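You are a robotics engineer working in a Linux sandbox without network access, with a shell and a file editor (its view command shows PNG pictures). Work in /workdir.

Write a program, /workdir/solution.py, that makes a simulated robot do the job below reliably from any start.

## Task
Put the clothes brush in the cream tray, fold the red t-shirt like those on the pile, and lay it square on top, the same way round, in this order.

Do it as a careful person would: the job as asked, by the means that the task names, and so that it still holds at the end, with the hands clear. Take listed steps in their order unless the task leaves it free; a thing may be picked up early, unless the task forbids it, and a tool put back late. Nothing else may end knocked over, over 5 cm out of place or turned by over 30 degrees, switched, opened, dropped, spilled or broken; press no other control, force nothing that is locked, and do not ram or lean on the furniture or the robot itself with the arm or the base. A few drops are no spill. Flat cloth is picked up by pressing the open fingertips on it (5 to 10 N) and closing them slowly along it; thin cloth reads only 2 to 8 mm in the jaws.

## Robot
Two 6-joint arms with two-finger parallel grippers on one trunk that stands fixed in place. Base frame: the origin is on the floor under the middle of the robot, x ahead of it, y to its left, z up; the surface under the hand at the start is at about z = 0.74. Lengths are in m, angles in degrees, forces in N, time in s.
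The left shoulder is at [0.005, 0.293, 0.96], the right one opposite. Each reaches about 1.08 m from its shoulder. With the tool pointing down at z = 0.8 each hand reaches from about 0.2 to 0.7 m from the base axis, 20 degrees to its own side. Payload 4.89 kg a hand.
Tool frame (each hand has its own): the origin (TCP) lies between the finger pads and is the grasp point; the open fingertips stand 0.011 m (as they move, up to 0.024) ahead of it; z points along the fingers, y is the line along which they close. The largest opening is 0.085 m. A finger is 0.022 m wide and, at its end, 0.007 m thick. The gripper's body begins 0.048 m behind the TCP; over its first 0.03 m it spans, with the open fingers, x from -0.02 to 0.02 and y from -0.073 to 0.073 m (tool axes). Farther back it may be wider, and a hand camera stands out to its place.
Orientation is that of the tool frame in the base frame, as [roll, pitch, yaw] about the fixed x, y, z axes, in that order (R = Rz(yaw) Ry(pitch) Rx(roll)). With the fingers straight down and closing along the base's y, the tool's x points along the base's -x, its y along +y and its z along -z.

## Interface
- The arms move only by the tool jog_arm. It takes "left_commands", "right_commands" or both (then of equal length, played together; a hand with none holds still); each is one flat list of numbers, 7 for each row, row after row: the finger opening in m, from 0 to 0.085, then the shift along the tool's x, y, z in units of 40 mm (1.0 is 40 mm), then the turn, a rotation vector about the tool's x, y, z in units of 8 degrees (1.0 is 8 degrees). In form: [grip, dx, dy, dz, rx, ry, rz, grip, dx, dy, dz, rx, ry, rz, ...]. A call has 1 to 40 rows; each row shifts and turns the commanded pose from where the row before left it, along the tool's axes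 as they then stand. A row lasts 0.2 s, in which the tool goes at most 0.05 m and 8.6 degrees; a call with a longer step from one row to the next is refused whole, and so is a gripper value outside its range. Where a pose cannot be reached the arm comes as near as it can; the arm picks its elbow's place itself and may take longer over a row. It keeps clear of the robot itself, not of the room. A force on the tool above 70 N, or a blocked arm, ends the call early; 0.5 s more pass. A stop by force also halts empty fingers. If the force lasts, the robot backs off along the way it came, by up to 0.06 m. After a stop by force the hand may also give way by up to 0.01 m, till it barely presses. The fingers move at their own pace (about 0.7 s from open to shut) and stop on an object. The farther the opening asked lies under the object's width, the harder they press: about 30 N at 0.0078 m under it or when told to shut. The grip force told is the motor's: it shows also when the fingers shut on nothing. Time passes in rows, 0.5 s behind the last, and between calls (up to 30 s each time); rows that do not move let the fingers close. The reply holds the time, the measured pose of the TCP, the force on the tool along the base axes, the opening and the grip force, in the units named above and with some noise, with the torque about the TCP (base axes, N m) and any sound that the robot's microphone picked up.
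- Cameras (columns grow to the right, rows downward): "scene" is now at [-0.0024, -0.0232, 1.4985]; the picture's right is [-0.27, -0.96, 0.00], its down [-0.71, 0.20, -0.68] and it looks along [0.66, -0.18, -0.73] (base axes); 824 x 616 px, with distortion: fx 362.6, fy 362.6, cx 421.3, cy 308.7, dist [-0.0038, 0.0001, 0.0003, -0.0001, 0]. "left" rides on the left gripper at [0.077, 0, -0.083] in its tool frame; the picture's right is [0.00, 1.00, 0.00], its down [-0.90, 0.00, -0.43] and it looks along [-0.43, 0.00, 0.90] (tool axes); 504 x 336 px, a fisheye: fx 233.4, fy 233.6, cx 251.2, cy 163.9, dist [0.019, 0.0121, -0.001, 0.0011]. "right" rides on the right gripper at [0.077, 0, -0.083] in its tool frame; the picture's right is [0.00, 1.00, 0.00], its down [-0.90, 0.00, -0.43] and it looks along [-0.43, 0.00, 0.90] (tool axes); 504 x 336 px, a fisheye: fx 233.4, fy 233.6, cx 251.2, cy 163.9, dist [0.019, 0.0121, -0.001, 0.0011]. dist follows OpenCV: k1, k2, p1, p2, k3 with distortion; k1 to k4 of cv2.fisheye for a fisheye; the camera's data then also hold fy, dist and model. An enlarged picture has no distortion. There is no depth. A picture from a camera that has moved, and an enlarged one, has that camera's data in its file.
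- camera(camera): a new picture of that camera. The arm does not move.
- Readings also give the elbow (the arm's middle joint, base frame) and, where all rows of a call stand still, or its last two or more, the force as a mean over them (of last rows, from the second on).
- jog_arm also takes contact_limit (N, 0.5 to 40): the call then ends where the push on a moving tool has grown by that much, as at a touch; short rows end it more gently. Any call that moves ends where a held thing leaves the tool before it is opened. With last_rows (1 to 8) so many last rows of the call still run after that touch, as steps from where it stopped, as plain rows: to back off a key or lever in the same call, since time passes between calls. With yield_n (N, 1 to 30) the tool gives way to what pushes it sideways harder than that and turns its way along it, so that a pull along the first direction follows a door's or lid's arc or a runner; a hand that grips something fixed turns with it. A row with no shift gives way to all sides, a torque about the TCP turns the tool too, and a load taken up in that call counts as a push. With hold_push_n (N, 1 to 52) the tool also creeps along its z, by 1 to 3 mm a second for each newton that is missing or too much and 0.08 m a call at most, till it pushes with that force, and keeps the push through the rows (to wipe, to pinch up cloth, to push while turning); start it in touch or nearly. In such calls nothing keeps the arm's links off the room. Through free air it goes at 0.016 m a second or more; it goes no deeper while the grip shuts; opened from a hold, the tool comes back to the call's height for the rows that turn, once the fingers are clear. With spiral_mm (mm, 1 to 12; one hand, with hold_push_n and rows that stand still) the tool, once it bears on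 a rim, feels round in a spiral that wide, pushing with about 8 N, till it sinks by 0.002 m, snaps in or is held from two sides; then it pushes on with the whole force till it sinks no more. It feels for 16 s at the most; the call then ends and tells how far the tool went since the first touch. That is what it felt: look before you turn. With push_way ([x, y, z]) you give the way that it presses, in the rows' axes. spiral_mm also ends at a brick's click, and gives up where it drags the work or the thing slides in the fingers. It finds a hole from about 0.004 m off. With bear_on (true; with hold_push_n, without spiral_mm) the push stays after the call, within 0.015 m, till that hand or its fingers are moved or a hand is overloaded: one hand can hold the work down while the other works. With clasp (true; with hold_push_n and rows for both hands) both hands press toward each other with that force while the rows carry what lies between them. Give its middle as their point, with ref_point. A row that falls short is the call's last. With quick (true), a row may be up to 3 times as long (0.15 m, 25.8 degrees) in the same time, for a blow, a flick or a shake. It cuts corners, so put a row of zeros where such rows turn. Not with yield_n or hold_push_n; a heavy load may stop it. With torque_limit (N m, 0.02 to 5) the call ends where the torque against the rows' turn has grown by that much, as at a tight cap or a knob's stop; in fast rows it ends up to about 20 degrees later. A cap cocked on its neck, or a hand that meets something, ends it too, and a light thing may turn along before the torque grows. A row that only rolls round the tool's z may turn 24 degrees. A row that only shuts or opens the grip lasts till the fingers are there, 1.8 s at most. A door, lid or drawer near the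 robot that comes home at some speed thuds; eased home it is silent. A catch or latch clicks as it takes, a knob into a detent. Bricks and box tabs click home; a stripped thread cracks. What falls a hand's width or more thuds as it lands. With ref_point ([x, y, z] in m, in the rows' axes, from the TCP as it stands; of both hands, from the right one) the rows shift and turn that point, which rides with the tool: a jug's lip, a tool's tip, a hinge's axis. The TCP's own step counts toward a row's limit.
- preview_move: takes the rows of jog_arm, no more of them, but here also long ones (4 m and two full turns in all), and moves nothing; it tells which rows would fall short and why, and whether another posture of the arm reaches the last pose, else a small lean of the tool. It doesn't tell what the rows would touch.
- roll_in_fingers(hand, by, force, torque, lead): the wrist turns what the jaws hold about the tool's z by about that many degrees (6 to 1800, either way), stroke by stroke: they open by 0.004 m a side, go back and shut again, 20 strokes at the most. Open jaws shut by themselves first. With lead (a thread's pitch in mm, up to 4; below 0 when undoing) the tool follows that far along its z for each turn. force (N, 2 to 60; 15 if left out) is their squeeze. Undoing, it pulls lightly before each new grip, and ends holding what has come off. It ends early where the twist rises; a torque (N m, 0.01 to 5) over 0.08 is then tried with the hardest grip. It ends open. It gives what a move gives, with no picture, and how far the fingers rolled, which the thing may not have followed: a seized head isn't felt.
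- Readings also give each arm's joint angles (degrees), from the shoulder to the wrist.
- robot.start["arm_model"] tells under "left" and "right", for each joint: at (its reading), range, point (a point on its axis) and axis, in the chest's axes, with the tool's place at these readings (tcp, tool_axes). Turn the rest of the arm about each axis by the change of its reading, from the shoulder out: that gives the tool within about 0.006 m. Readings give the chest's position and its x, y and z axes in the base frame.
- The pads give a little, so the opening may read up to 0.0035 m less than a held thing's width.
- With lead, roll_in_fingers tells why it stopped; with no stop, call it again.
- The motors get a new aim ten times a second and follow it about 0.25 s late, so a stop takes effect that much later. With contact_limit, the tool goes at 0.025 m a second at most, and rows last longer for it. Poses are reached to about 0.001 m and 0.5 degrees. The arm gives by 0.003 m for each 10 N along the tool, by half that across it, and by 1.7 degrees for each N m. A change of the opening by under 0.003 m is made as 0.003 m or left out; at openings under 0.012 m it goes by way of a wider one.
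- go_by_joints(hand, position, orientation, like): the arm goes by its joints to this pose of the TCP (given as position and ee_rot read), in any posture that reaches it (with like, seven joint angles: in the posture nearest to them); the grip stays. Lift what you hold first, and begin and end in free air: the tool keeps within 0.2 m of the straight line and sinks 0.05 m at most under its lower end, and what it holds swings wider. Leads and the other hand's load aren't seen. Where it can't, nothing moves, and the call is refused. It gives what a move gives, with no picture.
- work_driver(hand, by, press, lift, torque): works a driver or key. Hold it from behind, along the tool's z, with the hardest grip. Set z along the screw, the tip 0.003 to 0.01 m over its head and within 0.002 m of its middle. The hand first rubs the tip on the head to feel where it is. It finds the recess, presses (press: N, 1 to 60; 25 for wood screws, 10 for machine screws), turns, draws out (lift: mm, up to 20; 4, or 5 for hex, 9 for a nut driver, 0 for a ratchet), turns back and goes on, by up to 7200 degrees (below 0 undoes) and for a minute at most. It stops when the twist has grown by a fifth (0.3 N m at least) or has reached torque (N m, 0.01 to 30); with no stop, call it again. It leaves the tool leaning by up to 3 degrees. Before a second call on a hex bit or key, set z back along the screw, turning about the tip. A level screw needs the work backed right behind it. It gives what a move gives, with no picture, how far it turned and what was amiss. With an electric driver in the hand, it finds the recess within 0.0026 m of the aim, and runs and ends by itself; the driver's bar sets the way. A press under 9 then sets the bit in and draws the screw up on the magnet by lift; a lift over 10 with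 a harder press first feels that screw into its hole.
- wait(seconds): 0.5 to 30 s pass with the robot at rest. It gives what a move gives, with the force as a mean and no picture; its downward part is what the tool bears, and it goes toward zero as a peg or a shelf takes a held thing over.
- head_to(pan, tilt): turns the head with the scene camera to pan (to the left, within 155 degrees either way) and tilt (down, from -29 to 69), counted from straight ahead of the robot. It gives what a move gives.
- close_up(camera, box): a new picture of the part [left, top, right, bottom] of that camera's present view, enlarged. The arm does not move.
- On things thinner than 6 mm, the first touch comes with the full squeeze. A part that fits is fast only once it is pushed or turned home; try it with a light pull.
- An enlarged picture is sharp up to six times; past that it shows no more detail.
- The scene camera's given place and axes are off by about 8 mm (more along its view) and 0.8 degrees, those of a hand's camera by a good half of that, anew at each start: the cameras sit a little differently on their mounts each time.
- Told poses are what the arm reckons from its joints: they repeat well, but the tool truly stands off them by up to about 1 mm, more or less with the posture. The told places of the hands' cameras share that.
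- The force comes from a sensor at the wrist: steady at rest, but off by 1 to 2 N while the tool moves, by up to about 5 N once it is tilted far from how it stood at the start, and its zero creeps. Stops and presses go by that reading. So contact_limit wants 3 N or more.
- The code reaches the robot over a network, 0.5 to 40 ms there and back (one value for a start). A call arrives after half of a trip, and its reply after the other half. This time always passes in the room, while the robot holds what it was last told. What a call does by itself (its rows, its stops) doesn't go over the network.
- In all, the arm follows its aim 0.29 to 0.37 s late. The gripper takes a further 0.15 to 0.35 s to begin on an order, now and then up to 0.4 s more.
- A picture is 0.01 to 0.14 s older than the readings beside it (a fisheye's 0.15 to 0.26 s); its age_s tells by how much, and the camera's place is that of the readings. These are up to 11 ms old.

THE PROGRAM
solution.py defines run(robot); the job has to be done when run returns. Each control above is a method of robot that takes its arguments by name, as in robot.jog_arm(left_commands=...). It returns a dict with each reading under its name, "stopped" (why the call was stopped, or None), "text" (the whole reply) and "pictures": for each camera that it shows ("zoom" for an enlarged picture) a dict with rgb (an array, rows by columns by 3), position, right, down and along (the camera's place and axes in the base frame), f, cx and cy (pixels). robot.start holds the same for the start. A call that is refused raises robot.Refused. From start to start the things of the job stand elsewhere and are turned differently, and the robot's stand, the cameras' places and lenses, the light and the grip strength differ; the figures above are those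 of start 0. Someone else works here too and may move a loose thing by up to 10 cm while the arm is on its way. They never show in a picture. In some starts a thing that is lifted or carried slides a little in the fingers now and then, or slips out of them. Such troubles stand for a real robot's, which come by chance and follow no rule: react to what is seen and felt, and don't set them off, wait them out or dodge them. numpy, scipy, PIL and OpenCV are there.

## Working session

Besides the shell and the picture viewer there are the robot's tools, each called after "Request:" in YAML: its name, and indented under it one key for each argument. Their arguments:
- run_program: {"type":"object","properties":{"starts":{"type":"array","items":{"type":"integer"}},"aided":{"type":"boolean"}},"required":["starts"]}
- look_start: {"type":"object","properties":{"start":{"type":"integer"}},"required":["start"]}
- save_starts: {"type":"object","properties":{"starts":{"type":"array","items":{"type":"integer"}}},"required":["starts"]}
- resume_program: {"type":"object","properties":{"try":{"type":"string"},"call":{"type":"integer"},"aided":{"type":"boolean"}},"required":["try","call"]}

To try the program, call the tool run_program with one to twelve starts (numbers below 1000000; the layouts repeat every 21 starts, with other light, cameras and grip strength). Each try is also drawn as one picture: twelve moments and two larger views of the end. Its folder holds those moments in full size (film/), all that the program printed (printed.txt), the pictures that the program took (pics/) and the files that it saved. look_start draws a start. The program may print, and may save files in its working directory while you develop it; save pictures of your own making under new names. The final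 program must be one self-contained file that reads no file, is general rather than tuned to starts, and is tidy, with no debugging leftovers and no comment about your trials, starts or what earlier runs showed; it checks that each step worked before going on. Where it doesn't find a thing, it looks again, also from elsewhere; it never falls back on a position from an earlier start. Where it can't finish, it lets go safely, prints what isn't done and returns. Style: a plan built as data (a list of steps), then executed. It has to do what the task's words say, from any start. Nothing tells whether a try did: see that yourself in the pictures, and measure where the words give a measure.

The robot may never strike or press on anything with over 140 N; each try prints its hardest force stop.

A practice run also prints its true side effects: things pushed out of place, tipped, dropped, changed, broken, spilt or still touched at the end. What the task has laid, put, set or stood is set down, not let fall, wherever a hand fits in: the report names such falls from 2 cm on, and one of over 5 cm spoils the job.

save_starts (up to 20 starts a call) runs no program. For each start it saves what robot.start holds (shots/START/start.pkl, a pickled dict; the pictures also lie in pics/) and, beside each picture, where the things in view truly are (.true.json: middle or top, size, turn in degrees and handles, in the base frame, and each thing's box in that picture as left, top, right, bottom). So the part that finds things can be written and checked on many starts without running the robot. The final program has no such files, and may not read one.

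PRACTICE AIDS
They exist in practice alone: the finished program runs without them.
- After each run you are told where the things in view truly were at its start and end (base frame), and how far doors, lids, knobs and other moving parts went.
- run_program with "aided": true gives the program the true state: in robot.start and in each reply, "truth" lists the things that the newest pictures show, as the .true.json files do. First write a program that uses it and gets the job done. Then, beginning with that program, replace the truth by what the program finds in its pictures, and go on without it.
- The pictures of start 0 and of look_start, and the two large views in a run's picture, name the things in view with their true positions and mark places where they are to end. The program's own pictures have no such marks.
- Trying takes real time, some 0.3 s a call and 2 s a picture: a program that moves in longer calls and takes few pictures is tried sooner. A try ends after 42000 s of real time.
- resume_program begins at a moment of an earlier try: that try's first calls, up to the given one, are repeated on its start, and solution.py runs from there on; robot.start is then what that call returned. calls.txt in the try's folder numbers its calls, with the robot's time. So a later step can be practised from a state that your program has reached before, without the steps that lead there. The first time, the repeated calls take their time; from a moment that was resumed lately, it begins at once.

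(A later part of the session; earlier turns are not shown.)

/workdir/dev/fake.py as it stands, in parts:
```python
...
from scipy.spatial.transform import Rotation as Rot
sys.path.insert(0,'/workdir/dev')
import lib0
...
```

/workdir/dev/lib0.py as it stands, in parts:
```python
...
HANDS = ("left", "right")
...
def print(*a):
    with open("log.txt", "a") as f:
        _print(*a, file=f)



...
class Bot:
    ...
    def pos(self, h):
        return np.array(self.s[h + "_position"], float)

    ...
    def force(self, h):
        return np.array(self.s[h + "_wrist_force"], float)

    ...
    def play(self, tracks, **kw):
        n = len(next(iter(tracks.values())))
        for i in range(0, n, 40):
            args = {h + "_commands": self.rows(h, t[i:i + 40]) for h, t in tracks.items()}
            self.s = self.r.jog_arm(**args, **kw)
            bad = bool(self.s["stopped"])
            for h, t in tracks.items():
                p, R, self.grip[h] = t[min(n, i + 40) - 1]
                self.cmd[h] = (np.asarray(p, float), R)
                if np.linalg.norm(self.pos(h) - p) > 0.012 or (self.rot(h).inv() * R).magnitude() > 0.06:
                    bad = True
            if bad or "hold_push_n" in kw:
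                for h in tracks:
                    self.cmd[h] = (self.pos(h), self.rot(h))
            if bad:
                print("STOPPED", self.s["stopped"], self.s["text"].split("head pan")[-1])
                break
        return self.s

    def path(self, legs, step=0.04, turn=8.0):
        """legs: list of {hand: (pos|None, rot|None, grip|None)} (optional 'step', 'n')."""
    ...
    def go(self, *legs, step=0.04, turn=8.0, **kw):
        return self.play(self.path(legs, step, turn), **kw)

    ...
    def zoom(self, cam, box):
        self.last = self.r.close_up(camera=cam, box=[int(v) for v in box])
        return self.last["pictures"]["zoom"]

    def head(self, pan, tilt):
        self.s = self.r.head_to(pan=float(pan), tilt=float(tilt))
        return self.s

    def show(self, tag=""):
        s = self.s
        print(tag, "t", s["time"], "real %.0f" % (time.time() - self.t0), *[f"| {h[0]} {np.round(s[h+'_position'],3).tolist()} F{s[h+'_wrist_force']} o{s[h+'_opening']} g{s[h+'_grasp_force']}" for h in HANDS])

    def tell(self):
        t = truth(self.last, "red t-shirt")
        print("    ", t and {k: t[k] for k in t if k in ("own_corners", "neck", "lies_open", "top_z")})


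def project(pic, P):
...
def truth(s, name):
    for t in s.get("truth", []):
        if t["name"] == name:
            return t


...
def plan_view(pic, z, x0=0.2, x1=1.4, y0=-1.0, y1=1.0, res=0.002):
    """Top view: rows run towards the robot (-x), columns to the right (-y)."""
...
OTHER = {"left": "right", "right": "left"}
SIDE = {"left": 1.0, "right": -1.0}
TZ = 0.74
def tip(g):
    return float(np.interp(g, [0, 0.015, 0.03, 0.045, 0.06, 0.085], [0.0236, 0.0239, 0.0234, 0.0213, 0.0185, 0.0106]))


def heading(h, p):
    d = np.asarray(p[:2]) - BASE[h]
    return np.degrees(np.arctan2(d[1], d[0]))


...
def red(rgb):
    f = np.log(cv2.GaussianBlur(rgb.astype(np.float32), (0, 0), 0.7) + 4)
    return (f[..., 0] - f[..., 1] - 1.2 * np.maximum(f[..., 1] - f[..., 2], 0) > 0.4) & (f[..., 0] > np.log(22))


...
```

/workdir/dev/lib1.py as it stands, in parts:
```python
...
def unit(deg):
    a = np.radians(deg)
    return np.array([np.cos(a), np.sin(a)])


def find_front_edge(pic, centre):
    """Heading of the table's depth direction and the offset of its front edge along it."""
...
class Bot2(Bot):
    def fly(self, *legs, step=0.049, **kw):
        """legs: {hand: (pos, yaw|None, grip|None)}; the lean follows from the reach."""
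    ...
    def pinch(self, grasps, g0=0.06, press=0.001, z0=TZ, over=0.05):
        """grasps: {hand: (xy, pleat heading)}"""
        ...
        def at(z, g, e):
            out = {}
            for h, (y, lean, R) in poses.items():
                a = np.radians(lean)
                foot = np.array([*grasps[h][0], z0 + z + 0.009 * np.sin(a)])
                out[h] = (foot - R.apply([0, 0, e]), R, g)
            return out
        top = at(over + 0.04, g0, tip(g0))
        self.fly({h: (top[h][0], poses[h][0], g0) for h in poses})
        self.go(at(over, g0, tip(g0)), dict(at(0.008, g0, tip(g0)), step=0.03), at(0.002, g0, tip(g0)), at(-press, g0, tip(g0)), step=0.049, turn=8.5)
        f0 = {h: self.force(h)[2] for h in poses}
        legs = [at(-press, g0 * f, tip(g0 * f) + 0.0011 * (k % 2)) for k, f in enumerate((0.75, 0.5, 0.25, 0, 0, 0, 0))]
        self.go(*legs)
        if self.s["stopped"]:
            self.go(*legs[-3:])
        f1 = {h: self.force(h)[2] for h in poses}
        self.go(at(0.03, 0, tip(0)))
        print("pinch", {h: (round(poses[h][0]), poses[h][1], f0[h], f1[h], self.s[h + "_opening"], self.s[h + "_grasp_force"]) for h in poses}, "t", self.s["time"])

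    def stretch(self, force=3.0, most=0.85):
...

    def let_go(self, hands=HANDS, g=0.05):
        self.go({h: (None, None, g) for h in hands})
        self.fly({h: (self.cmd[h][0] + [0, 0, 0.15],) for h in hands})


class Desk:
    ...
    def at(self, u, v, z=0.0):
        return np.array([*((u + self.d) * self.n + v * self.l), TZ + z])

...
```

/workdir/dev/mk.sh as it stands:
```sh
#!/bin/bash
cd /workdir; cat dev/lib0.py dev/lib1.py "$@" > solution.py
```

View /workdir/pics/m.png

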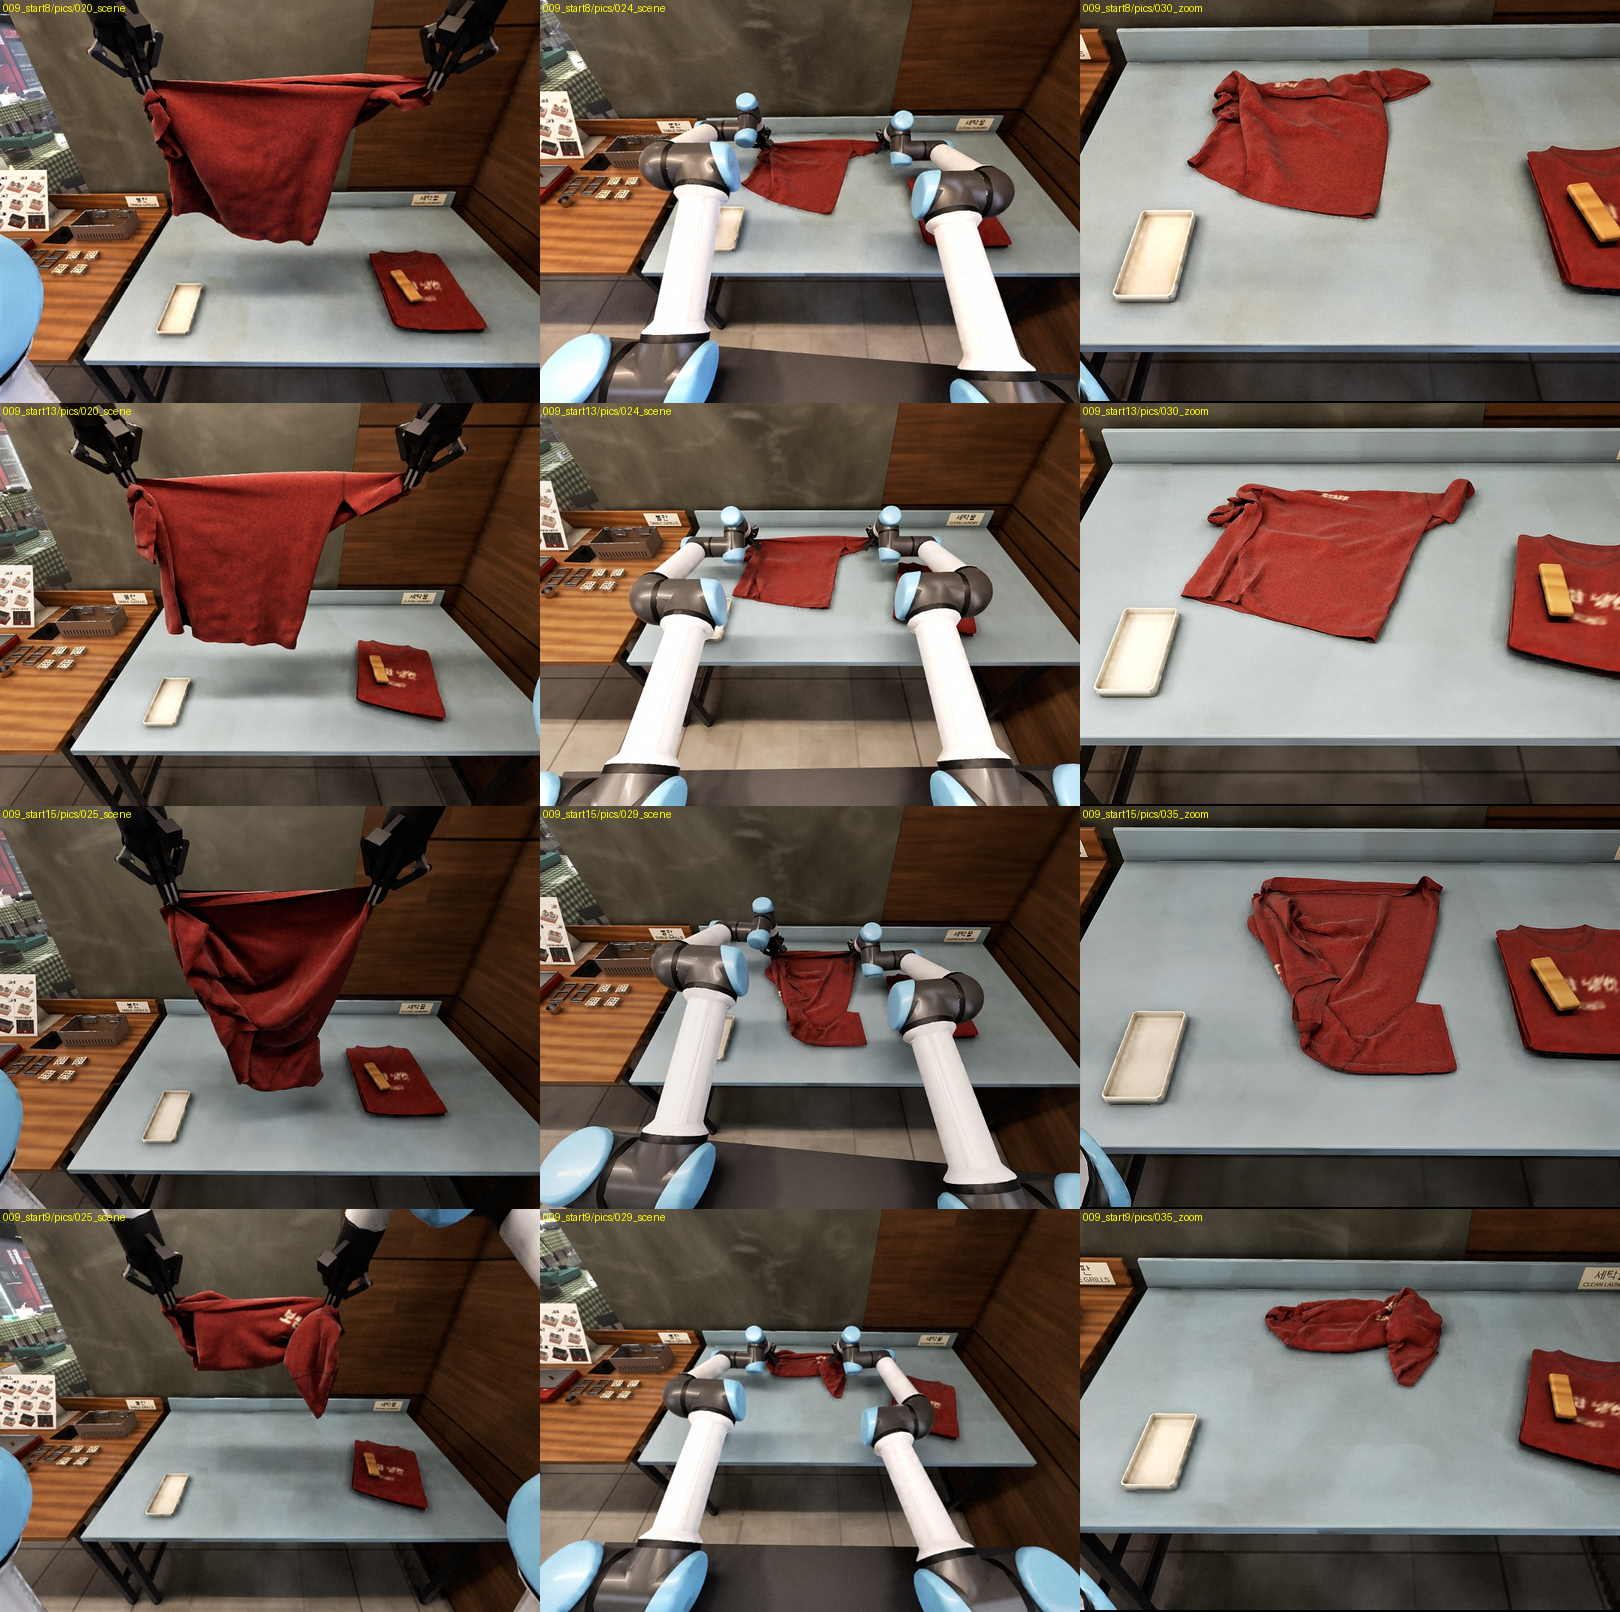

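```bash
cd /workdir
cat > dev/tools.py <<'EOF'
import sys, json, pickle, glob
import numpy as np, cv2
sys.path.insert(0,'/workdir/dev')
from lib0 import project, plan_view, red
def load(f):
    d=json.load(open(f.replace('.png','.json')))
    d={k:(np.array(v) if isinstance(v,list) else v) for k,v in d.items()}
    d['rgb']=cv2.imread(f)[...,::-1].copy()
    return d
def gridview(f,z,x0,x1,y0,y1,res=0.001,grid=0.1):
    v=plan_view(load(f),z,x0,x1,y0,y1,res)
    o=v.copy()
    for x in np.arange(np.ceil(x0/grid)*grid,x1,grid):
        r=int((x1-x)/res); cv2.line(o,(0,r),(o.shape[1],r),(255,255,0),1); cv2.putText(v,'%.1f'%x,(2,r),0,0.4,(0,0,0),1)
    for y in np.arange(np.ceil(y0/grid)*grid,y1,grid):
        c=int((y1-y)/res); cv2.line(o,(c,0),(c,o.shape[0]),(255,255,0),1); cv2.putText(v,'%.1f'%y,(c,12),0,0.4,(0,0,0),1)
    return cv2.addWeighted(v,0.7,o,0.3,0)
def save(f,ims,cols=None):
    if isinstance(ims,list):
        cols=cols or len(ims)
        h=max(i.shape[0] for i in ims); w=max(i.shape[1] for i in ims)
        W=np.zeros((h*((len(ims)+cols-1)//cols),w*cols,3),np.uint8)
        for k,i in enumerate(ims): W[(k//cols)*h:(k//cols)*h+i.shape[0],(k%cols)*w:(k%cols)*w+i.shape[1]]=i
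        ims=W
    cv2.imwrite(f,ims[...,::-1])
EOF
python3 - <<'EOF'
import sys; sys.path.insert(0,'dev')
from tools import *
save('pics/m.png',[gridview('runs/009_start13/pics/030_zoom.png',0.745,0.45,1.2,-0.4,0.4),gridview('runs/009_start15/pics/035_zoom.png',0.745,0.4,1.15,-0.4,0.4)])
EOF
```

```text
(no output)
```

View /workdir/pics/m.png

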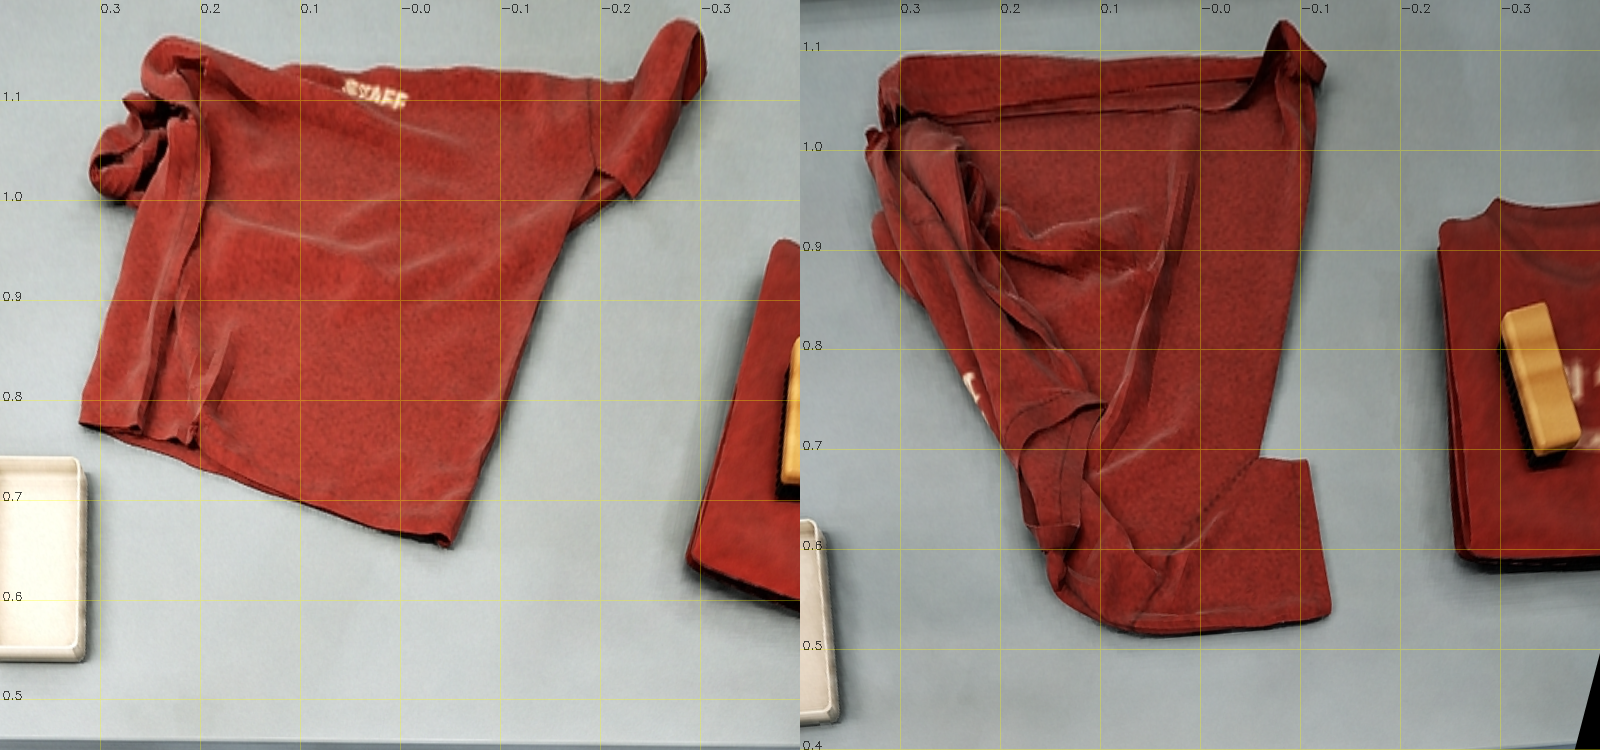

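```bash
cd /workdir
python3 - <<'EOF'
s=open('dev/lib1.py').read()
s=s.replace('''        legs = [at(-press, g0 * f, tip(g0 * f) + 0.0011 * (k % 2)) for k, f in enumerate((0.75, 0.5, 0.25, 0, 0, 0, 0))]
        self.go(*legs)
        if self.s["stopped"]:
            self.go(*legs[-3:])
        f1 = {h: self.force(h)[2] for h in poses}
        self.go(at(0.03, 0, tip(0)))
''','''        t0 = self.s["time"]
        legs = [at(-press, g0 * f, tip(g0 * f) + 0.0008 * k) for k, f in enumerate((0.66, 0.33, 0))]
        self.go(*legs, at(0.002, 0, tip(0)), at(0.004, 0, tip(0)))
        f1 = {h: self.force(h)[2] for h in poses}
        print("   closing took %.1f" % (self.s["time"] - t0), {h: (self.s[h + "_opening"], self.s[h + "_grasp_force"]) for h in poses})
        self.go(at(0.03, 0, tip(0)))
''')
s=s.replace('''    def let_go(self, hands=HANDS, g=0.05):
        self.go({h: (None, None, g) for h in hands})
        self.fly({h: (self.cmd[h][0] + [0, 0, 0.15],) for h in hands})
''','''    def let_go(self, hands=HANDS, g=0.04):
        self.go({h: (None, None, g) for h in hands}, {h: (self.cmd[h][0] - self.cmd[h][1].apply([0, 0, 0.06]),) for h in hands})
''')
open('dev/lib1.py','w').write(s)
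s=open('dev/lib0.py').read()
s=s.replace('''print("STOPPED", self.s["stopped"], self.s["text"].split("head pan")[-1])''','''print("STOPPED", str(self.s["stopped"])[:70], self.s["text"].split("head pan")[-1][22:200] if not self.s["stopped"] else "")''')
open('dev/lib0.py','w').write(s)
EOF
cat > dev/lib2.py <<'EOF'


def rect(c, yaw, lx, ly):
    n, l = unit(yaw), unit(yaw + 90)
    return np.array([np.asarray(c[:2]) + a * lx / 2 * n + b * ly / 2 * l for a, b in ((1, 1), (1, -1), (-1, -1), (-1, 1))])


def sample(pic, P):
    uv = project(pic, P).astype(np.float32)
    return cv2.remap(np.ascontiguousarray(pic["rgb"]), uv[..., 0], uv[..., 1], cv2.INTER_LINEAR), uv


class World:
    def __init__(self, b, start=None):
        self.b = b
        p = b.pic("scene") if start is None else start["pictures"]["scene"]
        s = b.last if start is None else start
        self.tray = np.array(truth(s, "cream tray")["centre"])
        br = truth(s, "clothes brush")
        a = br["yaw"] + 90 - 10.5
        self.pile = np.array(br["centre"][:2]) + 0.042 * unit(a) - 0.068 * unit(a + 90)
        self.pile_yaw = a
        self.T = Desk(*find_front_edge(p, (self.tray[:2] + self.pile) / 2)[:2])
        self.pile_poly = rect(self.pile, a, 0.372, 0.286)
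        self.v_left = self.T.uv(self.tray)[1] - 0.05
        self.v_right = self.T.uv(self.pile_poly)[:, 1].max()
        self.vc = (self.v_left + self.v_right) / 2

    def off_pile(self, pic, uv):
        poly = rect(self.pile, self.pile_yaw, 0.44, 0.35)
        hull = cv2.convexHull(project(pic, [[*q, z] for q in poly for z in (TZ, TZ + 0.05)]).astype(np.int32))
        m = np.full(pic["rgb"].shape[:2], 255, np.uint8)
        cv2.fillPoly(m, [hull], 0)
        return cv2.remap(m, uv[..., 0], uv[..., 1], cv2.INTER_NEAREST) > 0

    def hang_length(self, h):
        b = self.b
        pic = b.pic("scene"); b.tell()
        p = b.pos(h)
        side = unit(np.degrees(np.arctan2(p[1], p[0])) + 90)
        S, Z = np.meshgrid(np.arange(-0.15, 0.15, 0.004), np.arange(p[2], TZ, -0.004))
        rgb, uv = sample(pic, np.dstack([p[0] + S * side[0], p[1] + S * side[1], Z]))
        rows = np.nonzero((red(rgb) & self.off_pile(pic, uv)).sum(1) >= 2)[0]
        return 0.004 * rows.max()

    def regrasp(self, h, height):
        b, T, o = self.b, self.T, OTHER[h]
        v = np.clip(0.0, self.v_right + 0.2, self.v_left - 0.2)
        spot = T.at(max(0.14, 0.55 - T.d), v)
        way = np.array([*unit(T.a + SIDE[h] * 62), 0])
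        wait = spot + np.array([*(-0.12 * T.n - SIDE[h] * 0.36 * T.l), 0.25])
        up = spot - 0.06 * way + [0, 0, height]
        p = b.cmd[h][0]
        b.fly({h: ([p[0], p[1], max(p[2], TZ + 0.4)],), o: (wait, heading(o, wait), 0.06)}, {h: (up, heading(h, up))})
        ell = self.hang_length(h)
        end = spot + 0.28 * way + [0, 0, max(ell - 0.19, 0.15)]
        b.fly({h: (spot - 0.06 * way + [0, 0, min(height, ell + 0.03)],)}, {h: (end,), "step": 0.04})
        pic = b.pic("scene"); b.tell()
        u = project(pic, spot + 0.03 * way)
        pic = b.zoom("scene", [u[0] - 120, u[1] - 100, u[0] + 120, u[1] + 80])
        X, Y = np.meshgrid(spot[0] + np.arange(-0.22, 0.22, 0.002), spot[1] + np.arange(-0.22, 0.22, 0.002), indexing="ij")
        rgb, uv = sample(pic, np.dstack([X, Y, np.full_like(X, TZ + 0.005)]))
        m = cv2.morphologyEx((red(rgb) & self.off_pile(pic, uv)).astype(np.uint8), cv2.MORPH_OPEN, np.ones((3, 3))) > 0
        P = np.stack([X[m], Y[m]], 1)
        root = (spot + 0.4 * way)[:2]
        k = np.argmax(np.linalg.norm(P - root, axis=1) * ((P - spot[:2]) @ way[:2] < 0.15))
        d = P[np.linalg.norm(P - P[k], axis=1) < 0.05].mean(0) - P[k]
        d /= np.linalg.norm(d)
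        g = P[k] + 0.02 * d
        print("hang %.3f tip" % ell, P[k])
        b.pinch({o: (g, np.degrees(np.arctan2(d[1], d[0])))}, g0=0.05, over=0.03)
        return ell

    def hand_over(self, h):
        b, o = self.b, OTHER[h]
        p, q = b.cmd[h][0], b.cmd[o][0]
        z = max(p[2] - 0.1, TZ + 0.2)
        b.fly({h: ([p[0], p[1], z],), o: ([q[0], q[1], TZ + 0.35],)})
        b.go({h: (None, None, 0.07)})

    def spread(self, ell, height, u=0.15):
        b, T = self.b, self.T
        w0 = ell - 0.08
        b.fly(self.pair(u, self.vc, height, w0))
        return b.stretch(most=ell + 0.2)

    def pair(self, u, v, z, w, a=0):
        T = self.T
        c, l = T.at(u, v, z), np.array([*unit(T.a + a + 90), 0])
        return {"left": (c + l * w / 2, T.a + a + 45), "right": (c - l * w / 2, T.a + a - 45)}

    def park_and_look(self, u=0.3):
        b, T = self.b, self.T
        L, R = [0.45, max(0.55, self.vc + 0.55), 1.05], [0.48, min(-0.45, self.vc - 0.5), 1.1]
        b.fly({h: (b.cmd[h][0] + [-0.04, 0, 0.08],) for h in HANDS}, {"left": (L, 10, 0.06), "right": (R, 0, 0.06)})
        p = b.pic("scene"); b.tell()
        u = project(p, T.at(u, self.vc))
        z = b.zoom("scene", [u[0] - 220, u[1] - 150, u[0] + 220, u[1] + 180])
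        b.show("parked")
        return z
EOF
sed -i 's#dev/lib1.py#dev/lib1.py dev/lib2.py#' dev/mk.sh
cat > dev/e7.py <<'EOF'

def run(robot):
    b = Bot2(robot)
    W = World(b, robot.start)
    T = W.T
    heap = np.array(truth(b.s, "red t-shirt")["centre"])
    c = T.at(0.3, W.vc)
    b.head(np.degrees(np.arctan2(c[1], c[0])), 38)
    h = "left" if heap[1] > -0.1 else "right"
    b.fly({h: ([heap[0], heap[1], 0.95], heading(h, heap), 0.06), OTHER[h]: ([0.5, -SIDE[h] * 0.45, 1.05],)}, {h: ([heap[0], heap[1], 0.85],)})
    b.go({h: (None, None, 0.0)})
    W.regrasp(h, 0.75)
    W.hand_over(h)
    h = OTHER[h]
    ell = W.regrasp(h, 0.88)
    w = W.spread(ell, 0.6) - 0.025
    b.fly(W.pair(0.1, W.vc, 0.6, w))
    b.pic("scene"); b.tell()
    um = min(0.55, 1.04 - T.d)
    b.fly(W.pair(-0.0, W.vc, 0.5, w), W.pair(um - 0.15, W.vc, 0.2, w), W.pair(um, W.vc, 0.075, w - 0.02))
    b.pic("scene"); b.tell()
    b.let_go()
    W.park_and_look()
EOF
dev/mk.sh dev/e7.py; rm -f log.txt; python3 dev/fake.py 8 1 3 12 17 19 2>&1 | tail -20| cut -c1-200; grep -c . log.txt
```

```text
--- start 8
--- start 1
--- start 3
--- start 12
   !! reach right [0.51 0.34 1.62] None
   !! reach right [0.51 0.34 1.62] None
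--- start 17
   !! reach right [ 1.06 -0.08  0.82] None
   !! reach right [ 1.06 -0.08  0.82] None
--- start 19
96
```

```bash
cd /workdir && ls -la . dev runs
```

```text
.:
total 68
drwxr-xr-x  7 agent agent  4096 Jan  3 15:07 .
drwxr-xr-x 22 root  root   4096 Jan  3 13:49 ..
drwxr-xr-x  2 agent agent  4096 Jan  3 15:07 dev
-rw-r--r--  1 agent agent 10358 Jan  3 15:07 log.txt
drwxr-xr-x  2 agent agent  4096 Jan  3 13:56 pics
drwxr-xr-x 16 agent agent  4096 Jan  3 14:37 runs
drwxr-xr-x 22 agent agent  4096 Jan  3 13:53 shots
-rw-r--r--  1 agent agent 20684 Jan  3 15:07 solution.py
drwxr-xr-x  3 agent agent  4096 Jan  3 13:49 start0

dev:
total 80
drwxr-xr-x 2 agent agent 4096 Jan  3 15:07 .
drwxr-xr-x 7 agent agent 4096 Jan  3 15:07 ..
-rw-r--r-- 1 agent agent 1038 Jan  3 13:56 e1.py
-rw-r--r-- 1 agent agent  844 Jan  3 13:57 e2.py
-rw-r--r-- 1 agent agent 1747 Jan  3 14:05 e3.py
-rw-r--r-- 1 agent agent 2465 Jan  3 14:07 e4.py
-rw-r--r-- 1 agent agent 1677 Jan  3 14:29 e5.py
-rw-r--r-- 1 agent agent 2544 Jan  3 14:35 e6.py
-rw-r--r-- 1 agent agent  826 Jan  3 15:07 e7.py
-rw-r--r-- 1 agent agent 2048 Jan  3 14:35 fake.py
-rw-r--r-- 1 agent agent 8562 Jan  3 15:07 lib0.py
-rw-r--r-- 1 agent agent 6599 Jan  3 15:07 lib1.py
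-rw-r--r-- 1 agent agent 4697 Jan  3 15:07 lib2.py
-rwxr-xr-x 1 agent agent   84 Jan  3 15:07 mk.sh
-rw-r--r-- 1 agent agent  587 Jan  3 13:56 mont.py
-rw-r--r-- 1 agent agent 1206 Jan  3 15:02 tools.py

runs:
total 64
drwxr-xr-x 16 agent agent 4096 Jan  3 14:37 .
drwxr-xr-x  7 agent agent 4096 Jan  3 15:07 ..
drwxr-xr-x  3 agent agent 4096 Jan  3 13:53 002_start1
drwxr-xr-x  4 agent agent 4096 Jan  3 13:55 003_start8
drwxr-xr-x  4 agent agent 4096 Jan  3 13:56 004_start8
drwxr-xr-x  4 agent agent 4096 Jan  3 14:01 005_start8
drwxr-xr-x  4 agent agent 4096 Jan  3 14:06 006_start8
drwxr-xr-x  4 agent agent 4096 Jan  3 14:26 007_start14
drwxr-xr-x  4 agent agent 4096 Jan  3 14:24 007_start8
drwxr-xr-x  4 agent agent 4096 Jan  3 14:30 008_start8
drwxr-xr-x  4 agent agent 4096 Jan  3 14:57 009_start13
drwxr-xr-x  4 agent agent 4096 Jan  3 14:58 009_start14
drwxr-xr-x  4 agent agent 4096 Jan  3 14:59 009_start15
drwxr-xr-x  4 agent agent 4096 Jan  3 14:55 009_start19
drwxr-xr-x  4 agent agent 4096 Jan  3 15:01 009_start8
drwxr-xr-x  4 agent agent 4096 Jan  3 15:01 009_start9
```

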